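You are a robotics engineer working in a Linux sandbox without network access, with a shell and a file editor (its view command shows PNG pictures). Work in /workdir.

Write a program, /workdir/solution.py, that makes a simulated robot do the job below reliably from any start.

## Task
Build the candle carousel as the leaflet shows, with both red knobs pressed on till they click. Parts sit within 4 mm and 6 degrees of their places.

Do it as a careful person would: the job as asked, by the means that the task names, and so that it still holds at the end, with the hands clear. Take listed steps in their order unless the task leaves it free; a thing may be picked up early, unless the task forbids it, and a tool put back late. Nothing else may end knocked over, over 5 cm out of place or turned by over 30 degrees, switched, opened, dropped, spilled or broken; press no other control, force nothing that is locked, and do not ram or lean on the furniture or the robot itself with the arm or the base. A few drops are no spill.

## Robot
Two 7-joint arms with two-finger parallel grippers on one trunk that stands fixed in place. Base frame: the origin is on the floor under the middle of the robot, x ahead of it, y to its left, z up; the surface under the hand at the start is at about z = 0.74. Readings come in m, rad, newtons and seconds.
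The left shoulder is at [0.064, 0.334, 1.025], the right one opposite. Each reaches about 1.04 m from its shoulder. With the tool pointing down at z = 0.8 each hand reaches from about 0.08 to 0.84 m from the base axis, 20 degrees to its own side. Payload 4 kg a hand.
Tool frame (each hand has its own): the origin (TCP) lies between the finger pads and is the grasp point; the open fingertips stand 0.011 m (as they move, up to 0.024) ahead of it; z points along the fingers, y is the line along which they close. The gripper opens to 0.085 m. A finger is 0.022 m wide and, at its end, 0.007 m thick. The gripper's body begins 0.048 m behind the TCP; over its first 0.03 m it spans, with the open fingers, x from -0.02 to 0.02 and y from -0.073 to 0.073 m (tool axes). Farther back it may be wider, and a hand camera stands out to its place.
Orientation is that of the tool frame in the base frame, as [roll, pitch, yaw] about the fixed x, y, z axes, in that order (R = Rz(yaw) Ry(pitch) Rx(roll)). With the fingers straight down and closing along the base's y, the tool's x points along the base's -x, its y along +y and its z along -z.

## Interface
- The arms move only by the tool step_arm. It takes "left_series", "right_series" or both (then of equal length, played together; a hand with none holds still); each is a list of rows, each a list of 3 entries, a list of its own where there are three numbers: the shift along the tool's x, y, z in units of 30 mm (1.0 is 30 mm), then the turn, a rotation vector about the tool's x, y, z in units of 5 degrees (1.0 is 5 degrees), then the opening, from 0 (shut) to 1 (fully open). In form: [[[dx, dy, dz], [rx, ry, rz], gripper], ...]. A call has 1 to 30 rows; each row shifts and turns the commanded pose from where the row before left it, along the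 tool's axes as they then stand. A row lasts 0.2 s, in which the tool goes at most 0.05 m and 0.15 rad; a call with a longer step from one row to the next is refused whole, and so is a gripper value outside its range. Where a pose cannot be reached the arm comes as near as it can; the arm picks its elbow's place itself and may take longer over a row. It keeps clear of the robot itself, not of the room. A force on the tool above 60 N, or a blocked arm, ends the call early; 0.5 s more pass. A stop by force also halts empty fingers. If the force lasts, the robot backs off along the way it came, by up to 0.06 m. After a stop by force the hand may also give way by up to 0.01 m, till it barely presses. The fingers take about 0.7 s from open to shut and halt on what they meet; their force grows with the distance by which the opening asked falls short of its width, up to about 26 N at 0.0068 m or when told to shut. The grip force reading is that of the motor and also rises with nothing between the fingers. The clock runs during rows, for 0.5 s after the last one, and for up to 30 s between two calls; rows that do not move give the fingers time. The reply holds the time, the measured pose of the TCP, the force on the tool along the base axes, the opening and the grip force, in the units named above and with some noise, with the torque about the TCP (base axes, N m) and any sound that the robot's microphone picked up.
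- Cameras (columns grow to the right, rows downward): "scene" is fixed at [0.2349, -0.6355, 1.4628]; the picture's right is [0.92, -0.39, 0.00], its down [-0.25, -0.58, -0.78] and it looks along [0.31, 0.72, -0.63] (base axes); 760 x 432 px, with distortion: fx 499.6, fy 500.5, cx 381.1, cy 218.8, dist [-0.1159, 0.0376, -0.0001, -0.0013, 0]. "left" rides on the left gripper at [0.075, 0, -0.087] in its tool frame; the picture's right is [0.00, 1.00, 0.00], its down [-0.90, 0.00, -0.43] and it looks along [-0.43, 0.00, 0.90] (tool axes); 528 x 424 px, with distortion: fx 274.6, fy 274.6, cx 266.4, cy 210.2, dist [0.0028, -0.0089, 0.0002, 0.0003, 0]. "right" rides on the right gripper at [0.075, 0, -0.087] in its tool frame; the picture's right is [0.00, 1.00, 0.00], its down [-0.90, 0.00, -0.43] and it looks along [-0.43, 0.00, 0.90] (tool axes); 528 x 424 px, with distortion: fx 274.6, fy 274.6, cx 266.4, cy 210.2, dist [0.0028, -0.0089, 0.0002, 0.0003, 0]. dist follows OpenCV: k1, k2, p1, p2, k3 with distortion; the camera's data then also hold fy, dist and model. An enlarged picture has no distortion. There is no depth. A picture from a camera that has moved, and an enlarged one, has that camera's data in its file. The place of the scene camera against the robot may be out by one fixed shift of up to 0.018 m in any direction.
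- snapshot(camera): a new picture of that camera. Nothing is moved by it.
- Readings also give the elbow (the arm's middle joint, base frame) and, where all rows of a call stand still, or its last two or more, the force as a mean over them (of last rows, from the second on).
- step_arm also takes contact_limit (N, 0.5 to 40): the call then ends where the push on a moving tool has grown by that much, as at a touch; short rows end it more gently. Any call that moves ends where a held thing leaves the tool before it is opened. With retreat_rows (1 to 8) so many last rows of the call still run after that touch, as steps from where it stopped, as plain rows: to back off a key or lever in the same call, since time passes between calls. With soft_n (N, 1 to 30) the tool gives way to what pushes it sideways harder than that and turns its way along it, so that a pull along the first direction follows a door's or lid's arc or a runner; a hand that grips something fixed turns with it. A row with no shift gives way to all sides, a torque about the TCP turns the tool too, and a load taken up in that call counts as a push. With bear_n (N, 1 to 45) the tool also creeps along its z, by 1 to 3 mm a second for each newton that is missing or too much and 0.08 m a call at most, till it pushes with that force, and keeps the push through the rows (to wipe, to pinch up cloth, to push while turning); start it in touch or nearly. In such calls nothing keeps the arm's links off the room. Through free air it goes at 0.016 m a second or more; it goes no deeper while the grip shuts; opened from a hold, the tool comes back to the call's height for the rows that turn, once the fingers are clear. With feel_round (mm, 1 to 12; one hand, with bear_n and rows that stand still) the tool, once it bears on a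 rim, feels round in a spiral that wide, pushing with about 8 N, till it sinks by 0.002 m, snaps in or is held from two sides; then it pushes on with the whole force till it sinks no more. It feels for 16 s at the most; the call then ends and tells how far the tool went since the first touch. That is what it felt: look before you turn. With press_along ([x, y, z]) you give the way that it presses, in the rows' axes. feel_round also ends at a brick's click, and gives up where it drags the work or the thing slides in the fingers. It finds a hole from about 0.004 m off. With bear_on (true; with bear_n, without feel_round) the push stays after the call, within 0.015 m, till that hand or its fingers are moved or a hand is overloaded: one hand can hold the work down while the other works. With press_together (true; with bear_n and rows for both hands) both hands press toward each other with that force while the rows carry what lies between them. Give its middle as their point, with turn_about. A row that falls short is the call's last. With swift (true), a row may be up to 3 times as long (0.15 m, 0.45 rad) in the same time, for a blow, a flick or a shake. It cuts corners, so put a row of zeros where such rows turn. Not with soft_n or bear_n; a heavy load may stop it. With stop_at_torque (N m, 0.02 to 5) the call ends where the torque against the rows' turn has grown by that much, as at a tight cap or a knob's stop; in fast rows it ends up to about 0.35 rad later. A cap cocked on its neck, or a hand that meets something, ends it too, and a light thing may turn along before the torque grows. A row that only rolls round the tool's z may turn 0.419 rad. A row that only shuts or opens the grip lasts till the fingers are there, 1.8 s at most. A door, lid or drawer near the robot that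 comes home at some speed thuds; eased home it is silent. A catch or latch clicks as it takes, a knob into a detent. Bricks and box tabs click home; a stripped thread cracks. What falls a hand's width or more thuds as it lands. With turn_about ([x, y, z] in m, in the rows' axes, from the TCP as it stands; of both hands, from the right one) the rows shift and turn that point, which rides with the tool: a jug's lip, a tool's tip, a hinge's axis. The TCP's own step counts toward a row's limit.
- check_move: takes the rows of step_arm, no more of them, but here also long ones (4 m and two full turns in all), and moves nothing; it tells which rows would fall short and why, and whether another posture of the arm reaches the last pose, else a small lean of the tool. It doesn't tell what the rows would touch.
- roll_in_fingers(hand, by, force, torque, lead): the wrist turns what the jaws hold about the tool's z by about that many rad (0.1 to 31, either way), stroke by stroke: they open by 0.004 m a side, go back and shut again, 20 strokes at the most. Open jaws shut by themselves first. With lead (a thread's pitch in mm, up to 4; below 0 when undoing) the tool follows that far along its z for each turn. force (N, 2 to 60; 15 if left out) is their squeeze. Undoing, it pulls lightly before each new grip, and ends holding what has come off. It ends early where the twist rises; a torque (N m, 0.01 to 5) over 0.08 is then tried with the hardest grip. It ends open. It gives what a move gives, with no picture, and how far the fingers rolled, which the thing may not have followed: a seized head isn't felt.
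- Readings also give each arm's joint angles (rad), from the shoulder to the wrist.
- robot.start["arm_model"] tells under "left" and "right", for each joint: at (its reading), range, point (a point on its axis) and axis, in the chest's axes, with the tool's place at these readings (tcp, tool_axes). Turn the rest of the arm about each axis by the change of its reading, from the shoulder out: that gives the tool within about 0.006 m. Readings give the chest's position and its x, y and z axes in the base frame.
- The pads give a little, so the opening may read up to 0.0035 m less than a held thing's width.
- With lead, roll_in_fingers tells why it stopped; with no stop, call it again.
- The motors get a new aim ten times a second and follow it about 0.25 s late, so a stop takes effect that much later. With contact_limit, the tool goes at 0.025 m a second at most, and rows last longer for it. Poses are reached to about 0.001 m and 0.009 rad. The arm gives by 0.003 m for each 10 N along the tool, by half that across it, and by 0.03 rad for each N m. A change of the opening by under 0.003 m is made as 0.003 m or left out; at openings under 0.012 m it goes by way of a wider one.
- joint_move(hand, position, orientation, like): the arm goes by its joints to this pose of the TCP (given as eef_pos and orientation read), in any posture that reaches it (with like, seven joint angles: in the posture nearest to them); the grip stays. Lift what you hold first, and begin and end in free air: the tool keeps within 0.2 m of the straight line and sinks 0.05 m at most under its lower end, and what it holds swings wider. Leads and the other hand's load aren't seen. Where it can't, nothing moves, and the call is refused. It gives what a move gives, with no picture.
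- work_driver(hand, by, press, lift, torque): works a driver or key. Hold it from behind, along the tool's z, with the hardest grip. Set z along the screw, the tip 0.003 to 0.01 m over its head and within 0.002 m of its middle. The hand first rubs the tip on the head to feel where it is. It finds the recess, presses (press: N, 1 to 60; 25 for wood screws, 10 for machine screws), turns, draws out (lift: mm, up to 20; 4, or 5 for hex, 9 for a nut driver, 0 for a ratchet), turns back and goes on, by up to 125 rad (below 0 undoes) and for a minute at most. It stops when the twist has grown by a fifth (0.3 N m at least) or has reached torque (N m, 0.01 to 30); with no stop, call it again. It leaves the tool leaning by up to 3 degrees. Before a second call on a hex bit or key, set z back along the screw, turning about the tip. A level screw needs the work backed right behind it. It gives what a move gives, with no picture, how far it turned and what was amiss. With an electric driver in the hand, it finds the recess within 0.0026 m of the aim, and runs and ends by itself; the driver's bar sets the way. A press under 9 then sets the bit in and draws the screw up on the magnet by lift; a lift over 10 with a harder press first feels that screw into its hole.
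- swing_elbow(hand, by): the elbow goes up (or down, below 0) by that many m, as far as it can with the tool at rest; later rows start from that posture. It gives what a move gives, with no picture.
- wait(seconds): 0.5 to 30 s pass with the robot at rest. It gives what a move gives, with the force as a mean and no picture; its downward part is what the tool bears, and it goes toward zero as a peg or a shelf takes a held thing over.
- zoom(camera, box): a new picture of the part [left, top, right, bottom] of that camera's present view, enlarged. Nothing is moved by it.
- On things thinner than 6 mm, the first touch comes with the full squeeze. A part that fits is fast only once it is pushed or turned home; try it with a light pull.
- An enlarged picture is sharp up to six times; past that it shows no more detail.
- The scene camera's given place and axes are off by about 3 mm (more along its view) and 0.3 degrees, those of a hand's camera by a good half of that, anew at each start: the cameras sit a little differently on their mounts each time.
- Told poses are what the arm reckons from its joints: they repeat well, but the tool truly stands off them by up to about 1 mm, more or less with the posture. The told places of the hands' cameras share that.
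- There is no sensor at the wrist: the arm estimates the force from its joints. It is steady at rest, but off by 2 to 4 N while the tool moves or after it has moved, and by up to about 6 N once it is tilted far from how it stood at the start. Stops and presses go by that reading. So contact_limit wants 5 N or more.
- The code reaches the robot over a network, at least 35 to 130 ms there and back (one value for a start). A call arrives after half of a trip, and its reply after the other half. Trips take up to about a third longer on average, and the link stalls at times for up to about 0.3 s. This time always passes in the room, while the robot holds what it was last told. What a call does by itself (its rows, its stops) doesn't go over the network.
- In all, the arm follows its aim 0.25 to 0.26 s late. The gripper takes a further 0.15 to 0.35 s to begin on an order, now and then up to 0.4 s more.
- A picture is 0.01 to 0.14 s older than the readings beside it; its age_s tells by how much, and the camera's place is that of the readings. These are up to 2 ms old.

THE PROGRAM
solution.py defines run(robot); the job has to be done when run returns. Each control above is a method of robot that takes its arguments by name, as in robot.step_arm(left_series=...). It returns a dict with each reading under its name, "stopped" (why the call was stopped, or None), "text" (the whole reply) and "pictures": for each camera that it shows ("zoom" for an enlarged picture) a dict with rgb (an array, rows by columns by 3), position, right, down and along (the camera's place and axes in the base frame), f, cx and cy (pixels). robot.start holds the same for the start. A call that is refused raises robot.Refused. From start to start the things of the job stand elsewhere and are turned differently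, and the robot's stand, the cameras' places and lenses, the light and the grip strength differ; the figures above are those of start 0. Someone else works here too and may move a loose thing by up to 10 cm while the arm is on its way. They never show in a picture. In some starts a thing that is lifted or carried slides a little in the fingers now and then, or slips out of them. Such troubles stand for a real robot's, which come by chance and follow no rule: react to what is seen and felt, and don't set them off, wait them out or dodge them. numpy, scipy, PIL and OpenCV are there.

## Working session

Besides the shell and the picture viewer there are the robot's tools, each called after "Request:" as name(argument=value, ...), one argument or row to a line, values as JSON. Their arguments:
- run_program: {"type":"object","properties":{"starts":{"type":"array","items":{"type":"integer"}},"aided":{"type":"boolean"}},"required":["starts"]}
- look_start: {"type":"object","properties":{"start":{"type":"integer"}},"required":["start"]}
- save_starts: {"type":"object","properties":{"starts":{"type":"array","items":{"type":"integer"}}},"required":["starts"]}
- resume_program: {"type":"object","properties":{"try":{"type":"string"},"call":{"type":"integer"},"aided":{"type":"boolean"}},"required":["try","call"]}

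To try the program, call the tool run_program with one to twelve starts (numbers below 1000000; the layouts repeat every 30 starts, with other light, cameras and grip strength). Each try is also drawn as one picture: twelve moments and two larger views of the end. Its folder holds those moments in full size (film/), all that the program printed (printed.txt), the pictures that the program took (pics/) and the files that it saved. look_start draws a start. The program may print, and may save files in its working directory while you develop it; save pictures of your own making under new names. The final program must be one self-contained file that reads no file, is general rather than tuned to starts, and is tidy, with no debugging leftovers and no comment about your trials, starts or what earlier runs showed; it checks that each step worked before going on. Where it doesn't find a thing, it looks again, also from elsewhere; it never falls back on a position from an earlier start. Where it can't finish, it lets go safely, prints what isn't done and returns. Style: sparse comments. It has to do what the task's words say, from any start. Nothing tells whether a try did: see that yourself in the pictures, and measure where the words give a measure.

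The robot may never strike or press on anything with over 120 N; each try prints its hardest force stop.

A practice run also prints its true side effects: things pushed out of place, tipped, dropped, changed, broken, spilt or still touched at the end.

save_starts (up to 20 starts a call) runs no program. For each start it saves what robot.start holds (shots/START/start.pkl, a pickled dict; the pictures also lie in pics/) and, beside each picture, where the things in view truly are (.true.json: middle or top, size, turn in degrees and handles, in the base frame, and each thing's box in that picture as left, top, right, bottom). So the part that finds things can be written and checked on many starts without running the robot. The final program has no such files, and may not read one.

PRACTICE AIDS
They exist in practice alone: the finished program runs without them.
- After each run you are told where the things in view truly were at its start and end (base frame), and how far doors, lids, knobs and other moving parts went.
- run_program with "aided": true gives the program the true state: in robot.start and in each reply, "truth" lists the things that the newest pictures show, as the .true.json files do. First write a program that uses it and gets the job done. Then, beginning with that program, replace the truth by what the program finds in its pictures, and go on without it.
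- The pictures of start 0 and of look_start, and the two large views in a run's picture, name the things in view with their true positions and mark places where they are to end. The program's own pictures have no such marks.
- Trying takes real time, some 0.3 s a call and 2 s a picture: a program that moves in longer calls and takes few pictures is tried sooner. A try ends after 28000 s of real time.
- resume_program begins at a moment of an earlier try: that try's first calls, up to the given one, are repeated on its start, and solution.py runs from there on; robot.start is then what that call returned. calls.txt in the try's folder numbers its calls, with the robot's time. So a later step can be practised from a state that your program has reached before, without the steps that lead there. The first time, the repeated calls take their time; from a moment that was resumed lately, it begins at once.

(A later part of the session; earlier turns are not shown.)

Request:
run_program(
  starts=[3,4,0,1],
  aided=true,
)

```text
start 3: the program ran to its end; ended at 330 s after 172 calls; force stops 0; side effects: none; picture: runs/011_start3/film.png
truly, at the start (base frame, m): carousel base middle [0.622, 0.106, 0.753], turned -86.0 degrees; carousel turntable middle [0.684, -0.121, 0.842], turned -59.0 degrees; turned fir tree middle [0.44, -0.063, 0.771], turned 11.0 degrees; turned snowman middle [0.538, -0.258, 0.769], turned -62.0 degrees; carousel pillar middle [0.686, -0.211, 0.825], turned -89.0 degrees; carousel pillar middle [0.688, -0.271, 0.825], turned -89.0 degrees; carousel bridge middle [0.495, 0.262, 0.745], turned -177.0 degrees; carousel fan middle [0.681, 0.336, 0.765], turned -180.0 degrees; carousel tealight middle [0.536, 0.338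, 0.748], turned 95.0 degrees; carousel tealight middle [0.479, -0.152, 0.748], turned -165.0 degrees; ball knob middle [0.539, -0.089, 0.751], turned -39.0 degrees; ball knob middle [0.455, -0.232, 0.751], turned 124.0 degrees; spindle block middle [0.686, -0.181, 0.751], turned -89.0 degrees; carousel leaflet middle [0.887, 0.323, 0.873], turned -89.0 degrees
truly, at the end (base frame, m): carousel base middle [0.622, 0.106, 0.753], turned -86.0 degrees; carousel turntable middle [0.622, 0.105, 0.84], turned 170.0 degrees; turned fir tree middle [0.44, -0.063, 0.771], turned 11.0 degrees; carousel pillar middle [0.686, -0.211, 0.825], turned -89.0 degrees; carousel pillar middle [0.688, -0.271, 0.825], turned -89.0 degrees; carousel bridge middle [0.495, 0.262, 0.745], turned -177.0 degrees; carousel fan middle [0.681, 0.336, 0.765], turned -180.0 degrees; carousel tealight middle [0.536, 0.338, 0.748], turned 95.0 degrees; carousel tealight middle [0.479, -0.152, 0.748], turned -165.0 degrees; ball knob middle [0.539, -0.089, 0.751], turned -39.0 degrees; ball knob middle [0.455, -0.232, 0.751], turned 124.0 degrees
truly, parts that move: brown pizza box right lid wing turns from 90 (shut) to 0 (open) degrees: 0 at the start, 0 to 0 on the way, 0 at the end
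the snowman is not where it was expected; trying again
the snowman cannot be seen from above; trying again
the snowman cannot be seen from above; trying again
the snowman cannot be seen from above; trying again
the snowman cannot be seen from above; trying again
the snowman cannot be seen from above
Not finished: the snowman cannot be seen from above

start 4: the program ran to its end; ended at 669 s after 401 calls; force stops 0; side effects: none; picture: runs/011_start4/film.png
truly, at the start (base frame, m): carousel base middle [0.619, 0.082, 0.753], turned -97.0 degrees; carousel turntable middle [0.473, -0.202, 0.832], turned 95.0 degrees; turned fir tree middle [0.574, -0.364, 0.771], turned -152.0 degrees; turned snowman middle [0.493, -0.088, 0.769], turned 112.0 degrees; carousel pillar middle [0.687, -0.255, 0.825], turned -90.0 degrees; carousel pillar middle [0.687, -0.315, 0.825], turned -90.0 degrees; carousel bridge middle [0.472, 0.454, 0.745], turned 61.0 degrees; carousel fan middle [0.658, 0.423, 0.765], turned -88.0 degrees; carousel tealight middle [0.543, 0.261, 0.748], turned -43.0 degrees; carousel tealight middle [0.451, 0.037, 0.748], turned 17.0 degrees; ball knob middle [0.425, -0.294, 0.751], turned -6.0 degrees; ball knob middle [0.559, -0.223, 0.751], turned -64.0 degrees; spindle block middle [0.687, -0.225, 0.751], turned -90.0 degrees; box leaflet middle [0.861, -0.13, 0.873], turned 90.0 degrees; carousel leaflet middle [0.874, 0.349, 0.873], turned -91.0 degrees
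truly, at the end (base frame, m): carousel base middle [0.619, 0.082, 0.753], turned -97.0 degrees; carousel turntable middle [0.619, 0.082, 0.84], turned -97.0 degrees; turned fir tree middle [0.65, 0.078, 0.8], turned -40.0 degrees; turned snowman middle [0.589, 0.085, 0.798], turned -96.0 degrees; carousel pillar middle [0.629, 0.157, 0.823], turned -79.0 degrees; carousel pillar middle [0.61, 0.008, 0.823], turned -56.0 degrees; carousel bridge middle [0.619, 0.082, 0.885], turned 83.0 degrees; carousel fan middle [0.619, 0.082, 0.939], turned -142.0 degrees; carousel tealight middle [0.565, 0.141, 0.768], turned -65.0 degrees; carousel tealight middle [0.552, 0.038, 0.768], turned 11.0 degrees; ball knob middle [0.61, 0.008, 0.901], turned 15.0 degrees; ball knob middle [0.629, 0.157, 0.902], turned -37.0 degrees; spindle block middle [0.687, -0.225, 0.751], turned -90.0 degrees
truly, parts that move: brown pizza box right side turns from 90 (shut) to 0 (open) degrees: 0 at the start, 0 to 0 on the way, 0 at the end; brown pizza box right front ear turns from 90 (shut) to 0 (open) degrees: -0 at the start, -0 to -0 on the way, -0 at the end
the fan does not sit right; trying again

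start 0: the program ran to its end; ended at 373 s after 195 calls; force stops 0; side effects: none; picture: runs/011_start0/film.png
truly, at the start (base frame, m): carousel base middle [0.635, 0.185, 0.753], turned -92.0 degrees; carousel turntable middle [0.62, -0.061, 0.827], turned 144.0 degrees; turned fir tree middle [0.441, -0.051, 0.771], turned -47.0 degrees; turned snowman middle [0.677, -0.31, 0.769], turned 102.0 degrees; carousel pillar middle [0.7, -0.16, 0.825], turned -84.0 degrees; carousel pillar middle [0.706, -0.219, 0.825], turned -84.0 degrees; carousel bridge middle [0.516, 0.444, 0.745], turned -101.0 degrees; carousel fan middle [0.661, 0.4, 0.765], turned -90.0 degrees; carousel tealight middle [0.482, 0.228, 0.748], turned 108.0 degrees; carousel tealight middle [0.437, 0.362, 0.748], turned 79.0 degrees; ball knob middle [0.536, -0.084, 0.751], turned 133.0 degrees; ball knob middle [0.53, 0.036, 0.751], turned -23.0 degrees
truly, at the end (base frame, m): carousel base middle [0.635, 0.185, 0.753], turned -92.0 degrees; carousel turntable middle [0.636, 0.185, 0.84], turned -33.0 degrees; turned fir tree middle [0.441, -0.051, 0.771], turned -47.0 degrees; turned snowman middle [0.62, 0.159, 0.798], turned -33.0 degrees; carousel pillar middle [0.7, -0.16, 0.825], turned -84.0 degrees; carousel pillar middle [0.706, -0.219, 0.825], turned -84.0 degrees; carousel bridge middle [0.516, 0.444, 0.745], turned -101.0 degrees; carousel fan middle [0.661, 0.4, 0.765], turned -90.0 degrees; carousel tealight middle [0.482, 0.228, 0.748], turned 108.0 degrees; carousel tealight middle [0.437, 0.362, 0.748], turned 79.0 degrees; ball knob middle [0.536, -0.084, 0.751], turned 133.0 degrees; ball knob middle [0.53, 0.036, 0.751], turned -23.0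 degrees
the snowman is not where it was expected; trying again
the snowman cannot be seen from above; trying again
the snowman cannot be seen from above; trying again
the snowman cannot be seen from above; trying again
the snowman cannot be seen from above; trying again
the snowman cannot be seen from above
Not finished: the snowman cannot be seen from above

start 1: the program ran to its end; ended at 800 s after 488 calls; force stops 0; side effects: none; picture: runs/011_start1/film.png
truly, at the start (base frame, m): carousel base middle [0.639, -0.077, 0.753], turned -92.0 degrees; carousel turntable middle [0.564, -0.399, 0.832], turned -91.0 degrees; turned fir tree middle [0.441, -0.522, 0.771], turned 138.0 degrees; turned snowman middle [0.555, -0.226, 0.769], turned 175.0 degrees; carousel pillar middle [0.686, -0.383, 0.825], turned -87.0 degrees; carousel pillar middle [0.689, -0.443, 0.825], turned -87.0 degrees; carousel bridge middle [0.463, 0.265, 0.745], turned 50.0 degrees; carousel fan middle [0.648, 0.183, 0.765], turned -92.0 degrees; carousel tealight middle [0.479, -0.058, 0.748], turned 63.0 degrees; carousel tealight middle [0.423, -0.229, 0.748], turned 86.0 degrees; ball knob middle [0.612, -0.482, 0.751], turned 117.0 degrees; ball knob middle [0.43, -0.412, 0.751], turned -44.0 degrees; carousel leaflet middle [0.866, 0.206, 0.873], turned -90.0 degrees; spindle block middle [0.684, -0.353, 0.751], turned -87.0 degrees
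truly, at the end (base frame, m): carousel base middle [0.639, -0.077, 0.753], turned -92.0 degrees; carousel turntable middle [0.638, -0.083, 0.84], turned 97.0 degrees; turned fir tree middle [0.668, -0.077, 0.801], turned -81.0 degrees; turned snowman middle [0.608, -0.083, 0.798], turned -84.0 degrees; carousel pillar middle [0.644, -0.009, 0.836], turned -50.0 degrees; carousel pillar middle [0.724, -0.185, 0.761], turned -155.0 degrees; carousel bridge middle [0.637, -0.086, 0.893], turned 84.0 degrees; carousel fan middle [0.648, 0.183, 0.765], turned -92.0 degrees; carousel tealight middle [0.579, -0.022, 0.768], turned 65.0 degrees; carousel tealight middle [0.576, -0.127, 0.768], turned 97.0 degrees; ball knob middle [0.612, -0.482, 0.751], turned 117.0 degrees; ball knob middle [0.645, -0.014, 0.914], turned -12.0 degrees; spindle block middle [0.684, -0.353, 0.751], turned -87.0 degrees
truly, parts that move: brown pizza box right side turns from 90 (shut) to 0 (open) degrees: 0 at the start, 0 to 0 on the way, 0 at the end; brown pizza box right back ear turns from 90 (shut) to 0 (open) degrees: 0 at the start, 0 to 0 on the way, 0 at the end
the knob does not sit right; trying again
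the carousel is not where it was; trying again
the knob does not go into its place; trying again
the carousel is not where it was; trying again
the carousel is not where it was; trying again
the carousel is not where it was
Not finished: the carousel is not where it was
```

```bash
cd /workdir && grep -v "joints allow" runs/011_start4/log.txt | grep -v "survey" | cut -c1-250
```

```text
   4.5 #2    reply swing_elbow None | left hand out of reach, approached as far as the arm can: row 1
  12.8 #5    reply swing_elbow None | right hand out of reach, approached as far as the arm can: row 1
 140.2 #73   edge 0.76
 140.2 #73   cal left [0.6 0.4 0.4] [-1.2  0.  -0.9] [ 0.9  0.1 -0.8]
 140.2 #73   cal right [-0.5 -0.3 -1.1] [-1.8 -0.4  1.1] [ 1.5 -1.   0.1]
 140.2 #73 plan turntable left tilt 15 cost 0.06 goal 15 cpu 0.1
 153.2 #78   confirm turntable sure 0.76 [np.float64(0.99), np.float64(0.99)] moved [-0.6  0.  -0.3] 0.3 deg truth d[ 0.2 -1.9 -0.2] tilt 0.3/0 yaw 95/95
 156.9 #80   creep False off [ 0.1 -0.4 -1. ] dF [2.3 1.  1.1]
 158.1 #81   creep False off [ 0.4  0.  -0.7] dF [-0.6 -0.7 -0.2]
 159.4 #82   jaws 0.0 -> 6.0 dF [ 0.  -0.2 -0.5]
 167.5 #87   measure turntable [np.float64(0.99), np.float64(0.99), np.float64(0.94)] in hand [ 0.8 -0.6  0. ] [ 0.1 -0.3  0. ] carrier [-0.3 -0.3  0.1] -0.1 off seat [-0.5  1.  34.9] truth d[ 1.  -1.9 -1. ] tilt 0.2/0 yaw 128/128 | carrier truth d[ 
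 169.0 #89   measure turntable [np.float64(0.99), np.float64(0.99), np.float64(0.93)] in hand [ 0.5  0.2 -0. ] [ 0.  -0.1  0. ] carrier [ 0.   0.1 -0.3] -0.1 off seat [-0.4 -0.5 20.2] truth d[ 1.2 -1.2 -1. ] tilt 0.2/0 yaw 128/128 | carrier truth d[ 
 172.9 #91   creep False off [-0.1  0.2 -0. ] dF [-1.4  1.1  2. ]
 174.0 #92   jaws 28.0 -> 27.9 dF [ 0.6 -0.2 -0.1]
 176.9 #95   confirm turntable sure 0.37 [np.float64(0.99), np.float64(0.99)] moved [ 0.  -0.3  0.4] 0.3 deg truth d[ 1.4 -1.5 -0.7] tilt 0.2/0 yaw 128/128
 176.9 #95 SEATED turntable
 183.0 #99   confirm turntable sure 0.33 [np.float64(1.0), np.float64(1.0)] moved [-0.1 -0.2  0.1] 0.2 deg truth d[ 1.3 -1.1 -1.1] tilt 0.1/0 yaw 128/128
 188.8 #103   confirm snowman sure 0.42 [np.float64(0.89), np.float64(0.89)] moved [-0.3  0.1  0. ] 0.3 deg truth d[ 1.2 -0.9  0. ] tilt 0.0/0 yaw -2/112
 188.8 #103   nose truth d[ 1.2 -0.9  0. ] tilt 0.0/0 yaw 110/112
 188.8 #103 plan snowman left tilt 35 cost 0.49 goal 2 cpu 7.4
 188.8 #103 plan turntable left tilt -0 cost 0.04 goal 0 cpu 0.0
 205.7 #108   creep False off [-0.4  0.3 -0. ] dF [ 0.9  0.9 -0.8]
 207.0 #109   creep False off [-0.1  0.1 -0. ] dF [0. 0. 0.]
 208.2 #110   jaws 0.0 -> 6.0 dF [-0.1 -0.4  0.1]
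 211.7 #112   jaws 28.0 -> 27.9 dF [0. 0. 0.]
 214.8 #115 SPUN 255 truth d[ 1.4 -1.  -1.2] tilt 0.0/0 yaw 158/158
 220.6 #119   confirm snowman sure 0.74 [np.float64(0.93), np.float64(0.93)] moved [-0.2 -0.4  0. ] 0.2 deg truth d[ 1.  -1.2  0. ] tilt 0.0/0 yaw 111/112
 224.8 #121   creep False off [ 0.3 -0.6 -0.4] dF [ 0.6 -0.9  1.2]
 225.9 #122   creep False off [ 0.1 -0.3 -0.4] dF [-0.8 -0.8  0.3]
 227.3 #123   jaws 0.0 -> 26.0 dF [0.1 0.  0.2]
 238.7 #129   measure snowman [np.float64(0.93), np.float64(0.92), np.float64(0.83), np.float64(0.87)] in hand [-0.6 -0.4  0.2] [-0.1 -0.9  0.2] carrier [-0.1 -0.5  0.2] 0.1 off seat [-0.8  0.4 28.4] truth d[ 1.6 -0.9 -0.1] tilt 0.8/0 yaw 158/159 | c
 240.3 #131   measure snowman [np.float64(0.91), np.float64(0.92), np.float64(0.81), np.float64(0.83)] in hand [ 0.1 -0.1 -0.1] [-0.  -0.4  0. ] carrier [-0.1  0.2  0.1] 0.1 off seat [-0.5  0.2 13.3] truth d[ 0.8 -1.  -0. ] tilt 0.4/1 yaw 158/159 | c
 243.4 #133   creep False off [-0.1 -0.2  0.3] dF [-0.7 -0.3  0.7]
 244.7 #134   jaws 40.0 -> 40.4 dF [-0.1 -0.1  0.2]
 247.8 #137   confirm snowman sure 0.34 [np.float64(0.91), np.float64(0.91)] moved [0.1 0.5 0.8] 0.9 deg truth d[ 1.4 -0.8  0.4] tilt 0.9/0 yaw 158/159
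 247.8 #137 SEATED snowman
 247.8 #137 plan tree right tilt 35 cost 0.35 goal 14 cpu 2.2
 247.8 #137 SPUN 255 truth d[ 0.9 -1.2 -0.9] tilt 0.2/0 yaw 158/158
 262.2 #142   confirm tree sure 0.86 [np.float64(0.98), np.float64(0.98)] moved [-0.6  0.9  0. ] 0.8 deg truth d[ 0.7 -0.9 -0. ] tilt 0.0/0 yaw 1/-152
 266.1 #144   creep False off [0.2 0.3 0.4] dF [-0.7 -0.9  0.8]
 267.4 #145   creep False off [ 0.1  0.2 -0.4] dF [0.4 0.3 0.1]
 268.6 #146   jaws 0.0 -> 23.1 dF [ 0.   0.  -0.4]
 276.6 #151   measure tree [np.float64(0.92), np.float64(0.92), np.float64(0.88), np.float64(0.83)] in hand [-0.3  1.  -0.5] [ 0.  -0.9  0.1] carrier [-0.3  0.4  0.1] 0.0 off seat [ 0.5 -0.3 30. ] truth d[ 1.  -0.5  0.8] tilt 1.0/0 yaw 8/-144 | carri
 278.2 #153   measure tree [np.float64(0.92), np.float64(0.92), np.float64(0.86), np.float64(0.85)] in hand [-0.8 -0.1  0.4] [ 0.   0.6 -0.1] carrier [0.2 0.3 0.1] -0.1 off seat [ 0.3 -0.3 14.1] truth d[ 1.1 -0.5 -0.1] tilt 0.4/1 yaw 8/-144 | carrier
 281.4 #155   creep False off [0.  0.5 0.7] dF [-0.2  0.   1.2]
 282.5 #156   jaws 37.0 -> 37.6 dF [ 0.2 -0.6 -0.6]
 285.6 #159   confirm tree sure 0.34 [np.float64(0.96), np.float64(0.96)] moved [-0.1 -1.   1.3] 3.1 deg truth d[ 0.7 -0.7  1.1] tilt 1.6/0 yaw 11/-145
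 285.6 #159 SEATED tree
 285.6 #159 plan turntable left tilt -0 cost 0.15 goal 0 cpu 0.0
 301.1 #166   creep False off [ 0.1 -0.2 -0.4] dF [-0.1 -0.6 -0.2]
 302.5 #167   creep False off [0.5 0.1 0. ] dF [-0.2  0.7 -0.8]
 303.9 #168   jaws 0.0 -> 5.6 dF [ 0.4 -0.3 -0.6]
 310.0 #170   jaws 28.0 -> 27.9 dF [ 0.  -0.2 -0.1]
 313.1 #173 SPUN 0 truth d[ 1.  -0.4 -0.7] tilt 0.0/0 yaw -96/-97
 313.1 #173 plan tealight left tilt 15 cost 0.06 goal 5 cpu 0.2
 319.3 #177   confirm tealight sure 0.76 [np.float64(0.99), np.float64(0.99)] moved [ 0.1 -0.1  0. ] 0.7 deg truth d[ 1.2 -1.3  0. ] tilt 0.0/0 yaw -1/-43
 322.0 #179   creep False off [0.3 0.1 0.1] dF [ 0.6  0.4 -1.7]
 323.1 #180   creep False off [-0.  -0.1 -0.2] dF [-0.5 -0.2  0.1]
 324.8 #181   jaws 0.0 -> 37.2 dF [0.  0.2 0. ]
 330.8 #186   measure tealight [np.float64(0.96), np.float64(0.98), np.float64(0.92)] in hand [-2.2 -0.4  2.1] [-0.2 -0.1  0.4] carrier [ 0.5 -0.4  0.2] 0.1 off seat [-0.9 -2.  26.1] truth d[ 1.4 -3.7 -1.5] tilt 0.3/0 yaw -23/-65 | carrier truth d[ 1
 332.3 #188   measure tealight [np.float64(1.0), np.float64(1.0), np.float64(0.98)] in hand [ 0.2 -0.2 -0.1] [ 0.   0.1 -0.1] carrier [-0.1 -0.1 -0.5] -0.0 off seat [ 0.4  0.3 13.6] truth d[ 1.7 -3.4 -1.4] tilt 0.3/0 yaw -22/-65 | carrier truth d[ 1.
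 335.0 #190   creep False off [ 0.5 -0.7  0.4] dF [ 0.3 -1.3  1.8]
 336.1 #191   jaws 51.0 -> 50.8 dF [ 0.4  1.3 -2.1]
 338.9 #194   confirm tealight sure 0.41 [np.float64(1.0), np.float64(1.0)] moved [ 0.1 -0.3  0.3] 1.2 deg truth d[ 1.4 -0.8  0.3] tilt 1.2/0 yaw -22/-65
 338.9 #194 SEATED tealight
 338.9 #194 plan tealight right tilt -0 cost 0.06 goal 6 cpu 0.5
 353.3 #200   confirm tealight sure 0.77 [np.float64(0.89), np.float64(0.89)] moved [-0.6  0.5  0. ] 0.1 deg truth d[ 1.3 -1.   0. ] tilt 0.0/0 yaw -0/17
 356.0 #202   creep False off [-0.1  0.1 -0.4] dF [0.  0.6 1.3]
 357.4 #203   creep False off [-0.2  0.3 -0.2] dF [-0.4 -1.  -1.6]
 359.0 #204   jaws 0.0 -> 36.8 dF [ 0.  -0.1  0. ]
 364.9 #209   measure tealight [np.float64(1.0), np.float64(1.0), np.float64(0.97)] in hand [-0.9  0.8  1.4] [ 0.  -1.3  0. ] carrier [-0.3  0.4 -0. ] 0.0 off seat [ 0.1  1.3 26.8] truth d[ 1.3  0.6 -1.2] tilt 1.2/0 yaw -7/11 | carrier truth d[ 1.2 -
 366.4 #211   measure tealight [np.float64(1.0), np.float64(1.0), np.float64(0.96)] in hand [-0.8 -0.   0.5] [0.5 0.1 0.1] carrier [-0.1  0.4 -0.1] 0.0 off seat [ 0.2  0.2 12.7] truth d[ 1.4  1.1 -1.5] tilt 0.7/1 yaw -7/11 | carrier truth d[ 1.1 -0.2
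 369.1 #213   creep False off [-0.2  0.1  0.8] dF [-0.3 -0.3  1.3]
 370.3 #214   jaws 51.0 -> 50.8 dF [-0.5 -0.6 -1.8]
 373.0 #217   confirm tealight sure 0.39 [np.float64(1.0), np.float64(0.99)] moved [-0.1 -0.5  0.3] 1.0 deg truth d[ 1.2 -0.7  0.1] tilt 0.2/0 yaw -6/12
 373.0 #217 SEATED tealight
 373.0 #217 plan pillar right tilt 35 cost 0.36 goal 7 cpu 0.2
 386.0 #222   confirm pillar sure 0.61 [np.float64(0.94), np.float64(0.94)] moved [0.4 0.4 0. ] 1.6 deg truth d[ 2.  -0.8  0.5] tilt 0.0/0 yaw -2/-90
 390.0 #224   creep False off [ 0.3  0.  -0.6] dF [0.7 0.4 1.1]
 391.1 #225   creep False off [ 0.2  0.5 -0.5] dF [ 0.5 -0.5 -0.3]
 392.5 #226   jaws 0.0 -> 18.9 dF [-0.4  0.  -0.5]
 403.8 #232   measure pillar [np.float64(0.94), np.float64(0.94), np.float64(0.89)] in hand [-0.4 -0.  -0.5] [ 0.1  0.1 -0.4] carrier [ 0.1 -0.9  0.7] 0.1 off seat [ 0.1  0.5 33.7] truth d[ 1.6 -0.9  0.7] tilt 0.2/0 yaw 9/-80 | carrier truth d[ 1.2 -
 405.4 #234   measure pillar [np.float64(0.95), np.float64(0.95), np.float64(0.87)] in hand [-0.1  0.2  0.1] [0.  0.2 0.1] carrier [0.1 0.3 0.1] 0.0 off seat [-0.2 -0.2 19.1] truth d[ 1.2 -0.3  1.2] tilt 0.2/0 yaw 8/-81 | carrier truth d[ 1.2 -0.7  0
 409.3 #236   creep False off [0.3 0.1 0. ] dF [-0.2 -0.4  1. ]
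 410.5 #237   jaws 32.0 -> 32.0 dF [ 0.3 -0.3 -1.6]
 413.6 #240   confirm pillar sure 0.52 [np.float64(0.96), np.float64(0.96)] moved [ 0.4  0.  -0.7] 0.3 deg truth d[ 1.6 -1.3  0.3] tilt 0.2/0 yaw 8/-81
 413.6 #240 SEATED pillar
 413.6 #240 plan pillar right tilt 15 cost 0.07 goal 9 cpu 0.1
 427.1 #245   confirm pillar sure 0.59 [np.float64(0.95), np.float64(0.95)] moved [-0.1  0.2 -0. ] 1.4 deg truth d[ 1.3 -1.   0.5] tilt 0.0/0 yaw 1/-90
 430.9 #247   creep False off [-0.   0.1 -0.5] dF [ 0.2 -0.2  0.6]
 432.2 #248   creep False off [ 0.6  0.  -0. ] dF [-0.2 -0.1  0.4]
 433.4 #249   jaws 0.0 -> 18.9 dF [-0.1  0.1  0.4]
 440.8 #254   measure pillar [np.float64(0.93), np.float64(0.93), np.float64(0.86)] in hand [-1.3  0.9  1.2] [ 0.2  0.4 -0.2] carrier [-0.2 -0.1 -0.5] -0.1 off seat [ 0.7  0.7 34.1] truth d[ 1.7 -0.  -0.4] tilt 0.4/0 yaw 38/-54 | carrier truth d[ 1. 
 442.4 #256   measure pillar [np.float64(0.91), np.float64(0.91), np.float64(0.84)] in hand [0.2 0.2 0.2] [ 0. -0.  0.] carrier [-0.1  0.1 -0. ] -0.0 off seat [ 1.5 -0.1 20.1] truth d[ 1.  -0.1 -0.4] tilt 0.2/0 yaw 38/-54 | carrier truth d[ 1.  -0.7 
 446.4 #258   creep False off [-0.2 -0.3 -0.4] dF [-0.9 -0.2 -0.4]
 447.5 #259   jaws 32.0 -> 32.0 dF [-0.1  0.   0.1]
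 450.6 #262   confirm pillar sure 0.31 [np.float64(0.92), np.float64(0.92)] moved [ 0.   0.  -0.4] 0.9 deg truth d[ 0.8 -0.1  0.1] tilt 0.1/0 yaw 39/-54
 450.6 #262 SEATED pillar
 450.6 #262 plan bridge left tilt -0 cost 0.09 goal 1 cpu 0.0
 462.1 #267   confirm bridge sure 0.81 [np.float64(0.97), np.float64(0.97)] moved [-0.7  0.5 -0. ] 0.0 deg truth d[ 1.3 -0.7 -0. ] tilt 0.0/0 yaw 61/61
 464.8 #269   creep False off [ 0.2 -0.7 -0. ] dF [ 2.5 -1.3 -0.2]
 466.2 #270   creep False off [ 0.3 -0.5 -0.4] dF [-0.7 -0.5 -1.4]
 467.3 #271   jaws 0.0 -> 22.0 dF [0.4 0.3 0.4]
 475.6 #276   measure bridge [np.float64(0.94), np.float64(0.94), np.float64(0.8)] in hand [-0.2 -0.4  0.1] [-0.1  0.1 -0. ] carrier [ 0.  -0.2 -0.4] -0.2 off seat [-0.6 -0.4 74.3] truth d[ 0.3 -1.3 -0. ] tilt 0.2/0 yaw 83/83 | carrier truth d[ 1.  -
 477.1 #278   measure bridge [np.float64(0.94), np.float64(0.94), np.float64(0.8)] in hand [-0.2  0.2 -0.5] [-0.   0.1 -0. ] carrier [ 0.  -0.4  0.2] -0.0 off seat [-0.4 -0.  58.7] truth d[ 0.7 -1.3  0.6] tilt 0.3/0 yaw 83/83 | carrier truth d[ 1.  -
 486.6 #281   creep False off [-0.1  0.3  0.7] dF [-0.4  1.5  1.7]
 487.8 #282   jaws 35.0 -> 34.8 dF [ 0.  -0.1 -0.6]
 490.5 #285   confirm bridge sure 0.38 [np.float64(0.94), np.float64(0.94)] moved [-0.1  0.2  0.2] 0.2 deg truth d[ 1.  -1.   0.1] tilt 0.2/0 yaw 83/83
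 490.5 #285 SEATED bridge
 490.5 #285 plan knob left tilt -15 cost 0.06 goal 8 cpu 0.1
 498.4 #289   confirm knob sure 0.93 [np.float64(1.0), np.float64(1.0)] moved [-0.6  0.6 -0. ] 2.5 deg truth d[ 0.9 -1.4 -0.4] tilt 0.0/0 yaw 1/-64
 501.4 #291   creep False off [ 0.   0.3 -0.4] dF [-0.2  1.   1.2]
 502.5 #292   creep False off [0.2 0.1 0.3] dF [-0.4  0.3 -0.4]
 503.6 #293   jaws 0.0 -> 21.6 dF [ 0.1  0.1 -0.4]
 512.3 #298   measure knob [np.float64(1.0), np.float64(1.0), np.float64(0.86)] in hand [-0.3  0.4  0.7] [0.1 0.8 0.1] carrier [0.1 0.4 0.9] 0.1 off seat [-0.2 -1.  30.1] truth d[ 1.1 -0.5 -1.4] tilt 0.9/0 yaw 23/-40 | carrier truth d[ 1.1 -0.8  0.8]
 513.9 #300   measure knob [np.float64(1.0), np.float64(1.0), np.float64(0.85)] in hand [-0.1  0.   0.1] [0.2 0.4 0.4] carrier [-0.   0.  -0.1] 0.1 off seat [-0.7  0.  16.6] truth d[ 0.6 -0.5 -1. ] tilt 0.7/1 yaw 23/-40 | carrier truth d[ 1.1 -0.8  0
 517.4 #302   creep False off [0.3 0.  0.1] dF [ 1.1 -1.8 -0.8]
 524.8 #309    reply step_arm None | heard: snap
 537.2 #316    reply step_arm stopped in row 24 (left hand): the arm was blocked (hand on something outside); the commanded pose is now the measured one | heard: pop / stops so far: 1 / stopped in row 24 (left hand): the arm was blocked (hand on some
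 537.9 #317    reply step_arm None | stops so far: 1
 537.9 #317   press False [ 6.5 -1.1 -4.2] [-2.1  1.9  5.8]
 539.5 #318    reply step_arm None | stops so far: 1
 539.5 #318   jaws 35.0 -> 35.2 dF [ 0.7  0.3 -5. ]
 540.9 #319    reply step_arm None | stops so far: 1
 542.4 #320    reply step_arm None | stops so far: 1
 542.4 #321   confirm knob sure 0.42 [np.float64(1.0), np.float64(1.0)] moved [ 0.6 -0.   1.8] 1.7 deg truth d[ 1.9 -0.4  1.2] tilt 0.9/0 yaw 24/-37
 542.4 #321 SEATED knob
 542.4 #321 plan knob right tilt -0 cost 0.06 goal 8 cpu 0.1
 544.2 #322    reply step_arm None | stops so far: 1
 547.4 #323    reply step_arm None | stops so far: 1
 548.4 #324    reply step_arm None | stops so far: 1
 552.3 #325    reply step_arm None | stops so far: 1
 554.5 #326    reply step_arm None | stops so far: 1
 554.5 #327   confirm knob sure 0.90 [np.float64(1.0), np.float64(1.0)] moved [-0.6  0.6 -0. ] 1.8 deg truth d[ 1.2 -0.9 -0.4] tilt 0.0/0 yaw -1/-6
 555.7 #328    reply step_arm None | stops so far: 1
 557.6 #329    reply step_arm None | stops so far: 1
 557.6 #329   creep False off [-0.5  0.7 -0.5] dF [ 1.2 -1.1  1.3]
 559.0 #330    reply step_arm None | stops so far: 1
 559.0 #330   creep False off [-0.2  0.5  0.1] dF [0.4 1.1 0.5]
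 560.3 #331    reply step_arm None | stops so far: 1
 560.3 #331   jaws 0.0 -> 21.6 dF [-0.1 -0.1  0.3]
 561.7 #332    reply step_arm None | stops so far: 1
 563.2 #333    reply step_arm None | stops so far: 1
 567.0 #334    reply step_arm None | stops so far: 1
 568.1 #335    reply step_arm None | stops so far: 1
 568.1 #336   measure knob [np.float64(1.0), np.float64(1.0), np.float64(0.82)] in hand [-0.7  1.2  0.5] [ 0.2 -0.3  0.1] carrier [-0.  -0.1 -0.8] -0.1 off seat [-1.3  1.2 32.6] truth d[ 0.4 -0.3 -0.8] tilt 0.6/0 yaw 23/19 | carrier truth d[ 1.1 -1. 
 569.7 #337    reply step_arm None | stops so far: 1
 569.7 #338   measure knob [np.float64(1.0), np.float64(1.0), np.float64(0.82)] in hand [ 0.2 -0.   0.1] [ 0.  -0.8 -0. ] carrier [ 0.1 -0.   0.1] -0.0 off seat [-0.   0.1 17.8] truth d[ 0.8 -0.4 -0.5] tilt 0.7/1 yaw 23/19 | carrier truth d[ 1.2 -1. 
 570.9 #339    reply step_arm None | stops so far: 1
 573.2 #340    reply step_arm None | stops so far: 1
 573.2 #340   creep False off [-0.   0.3  0.8] dF [ 0.3 -0.4  2. ]
 574.4 #341    reply step_arm None | stops so far: 1
 575.5 #342    reply step_arm None | stops so far: 1
 576.5 #343    reply step_arm None | stops so far: 1
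 577.4 #344    reply step_arm None | stops so far: 1
 578.4 #345    reply step_arm None | stops so far: 1
 579.3 #346    reply step_arm None | heard: snap / stops so far: 1
 580.3 #347    reply step_arm None | stops so far: 1
 581.2 #348    reply step_arm None | stops so far: 1
 582.2 #349    reply step_arm None | stops so far: 1
 583.1 #350    reply step_arm None | stops so far: 1
 584.1 #351    reply step_arm None | stops so far: 1
 585.0 #352    reply step_arm None | stops so far: 1
 590.7 #353    reply step_arm stopped in row 23 (right hand): the arm was blocked (hand on something outside); the commanded pose is now the measured one | stops so far: 2 / stopped in row 23 (right hand): the arm was blocked (hand on something outsi
 591.5 #354    reply step_arm None | stops so far: 2
 591.5 #354   press False [ 3.   1.3 -4. ] [-2.5 -1.3  3.9]
 592.6 #355    reply step_arm None | stops so far: 2
 592.6 #355   jaws 35.0 -> 34.8 dF [ 0.9  1.  -1.8]
 594.0 #356    reply step_arm None | stops so far: 2
 595.5 #357    reply step_arm None | stops so far: 2
 595.5 #358   confirm knob sure 0.43 [np.float64(1.0), np.float64(1.0)] moved [ 0.5 -0.7  1.7] 3.7 deg truth d[ 1.3 -2.1  1.3] tilt 3.7/0 yaw 22/15
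 595.5 #358 SEATED knob
 595.5 #358 plan fan left tilt -15 cost 0.07 goal 1 cpu 0.0
 597.3 #359    reply step_arm None | stops so far: 2
 601.1 #360    reply step_arm None | stops so far: 2
 603.7 #361    reply step_arm None | stops so far: 2
 605.8 #362    reply step_arm None | stops so far: 2
 605.8 #363   confirm fan sure 0.61 [np.float64(0.86), np.float64(0.85)] moved [-0.2  0.2  0. ] 0.0 deg truth d[ 1.6 -0.7  0. ] tilt 0.0/0 yaw 2/-88
 607.1 #364    reply step_arm None | stops so far: 2
 608.8 #365    reply step_arm None | stops so far: 2
 608.8 #365   creep False off [-0.5 -0.1 -0.1] dF [ 0.3 -0.1 -0.1]
 610.2 #366    reply step_arm None | stops so far: 2
 610.2 #366   creep False off [-0.3 -0.1 -0.6] dF [-0.2 -0.3 -0.9]
 611.5 #367    reply step_arm None | stops so far: 2
 611.5 #367   jaws 0.0 -> 17.2 dF [0.1 0.  0.5]
 612.9 #368    reply step_arm None | stops so far: 2
 614.4 #369    reply step_arm None | stops so far: 2
 619.0 #370    reply step_arm None | stops so far: 2
 619.0 #371   measure fan [np.float64(0.88), np.float64(0.87), np.float64(0.86)] in hand [-0.1  0.1  0. ] [0.5 0.2 0.2] carrier [ 0.2 -0.5 -0. ] -0.1 off seat [ 0.2 -0.4 41.7] truth d[ 1.5 -0.8 -0.3] tilt 0.4/0 yaw -52/-141 | carrier truth d[ 1.4 -1.
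 620.7 #372    reply step_arm None | stops so far: 2
 620.7 #373   measure fan [np.float64(0.91), np.float64(0.91), np.float64(0.85)] in hand [ 0.1 -0.1 -0. ] [-0.   0.   0.1] carrier [ 0.1  0.2 -0.3] -0.1 off seat [ 0.2 -0.4 27. ] truth d[ 0.7 -0.6 -0.4] tilt 0.1/0 yaw -53/-142 | carrier truth d[ 1.5 
 622.0 #374    reply step_arm None | stops so far: 2
 625.7 #375    reply step_arm None | stops so far: 2
 625.7 #375   creep False off [ 0.8 -0.1  3.3] dF [-2.3 -0.5  4.9]
 627.3 #376    reply step_arm None | stops so far: 2
 627.3 #376   jaws 30.8 -> 31.2 dF [ 0.7 -0.5 -4.9]
 628.6 #377    reply step_arm None | stops so far: 2
 630.2 #378    reply step_arm None | stops so far: 2
 630.2 #379   confirm fan sure 0.42 [np.float64(0.9), np.float64(0.9)] moved [0.3 0.1 3.1] 0.3 deg truth d[ 0.9 -1.2 -0.3] tilt 0.3/0 yaw -52/-142
 630.2 #379    ! seat the fan does not sit right 
 630.2 #379 PRINT the fan does not sit right; trying again
 630.2 #379 plan fan right tilt 15 cost 0.06 goal 1 cpu 0.1
 634.5 #380    reply step_arm None | stops so far: 2
 640.9 #381    reply step_arm None | stops so far: 2
 640.9 #382   confirm fan sure 0.47 [np.float64(0.88), np.float64(0.88)] moved [0.5 0.  0. ] 0.1 deg truth d[ 1.4 -1.2 -0.3] tilt 0.3/0 yaw -53/-142
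 642.2 #383    reply step_arm None | stops so far: 2
 644.0 #384    reply step_arm None | stops so far: 2
 644.0 #384   creep False off [0.1 0.3 0.3] dF [0.3 1.4 1.7]
 645.1 #385    reply step_arm None | stops so far: 2
 645.1 #385   creep False off [0.1 0.5 0.2] dF [ 0.1 -0.5 -0.6]
 646.3 #386    reply step_arm None | stops so far: 2
 646.3 #386   jaws 0.0 -> 17.9 dF [-0.1  0.1  0.2]
 647.6 #387    reply step_arm None | stops so far: 2
 649.2 #388    reply step_arm None | stops so far: 2
 650.1 #389    reply step_arm None | stops so far: 2
 651.1 #390    reply step_arm None | stops so far: 2
 651.1 #391   measure fan [np.float64(0.91), np.float64(0.91), np.float64(0.87)] in hand [ 0.2  0.3 -0.3] [ 0.2  0.1 -0.1] carrier [-0.4 -0.1  0.6] 0.1 off seat [-0.   0.6 41.6] truth d[ 1.1 -0.5 -0.2] tilt 0.5/0 yaw -53/-142 | carrier truth d[ 1.1 -
 652.8 #392    reply step_arm None | stops so far: 2
 652.8 #393   measure fan [np.float64(0.92), np.float64(0.92), np.float64(0.88)] in hand [-0.   0.2  0.1] [ 0.   0.1 -0. ] carrier [0.1 0.3 0.1] -0.0 off seat [ 0.2  0.2 27. ] truth d[ 1.4 -0.9  0.3] tilt 0.2/0 yaw -53/-142 | carrier truth d[ 1.2 -1.
 654.1 #394    reply step_arm None | stops so far: 2
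 657.9 #395    reply step_arm None | stops so far: 2
 657.9 #395   creep False off [0.2 0.6 2.4] dF [ 0.7 -0.9  4.3]
 658.8 #396    reply step_arm None | stops so far: 2
 658.8 #396   jaws 30.8 -> 30.4 dF [ 0.3  0.1 -4.1]
 660.2 #397    reply step_arm None | stops so far: 2
 661.7 #398    reply step_arm None | stops so far: 2
 661.7 #399   confirm fan sure 0.48 [np.float64(0.91), np.float64(0.91)] moved [-0.1  0.3  2.9] 0.7 deg truth d[ 1.3 -0.8  0.2] tilt 0.7/1 yaw -52/-142
 661.7 #399 SEATED fan
 668.4 #400    reply step_arm None | stops so far: 2
 669.4 #401    reply step_arm None | stops so far: 2
 669.4 #401 END cpu 54
```

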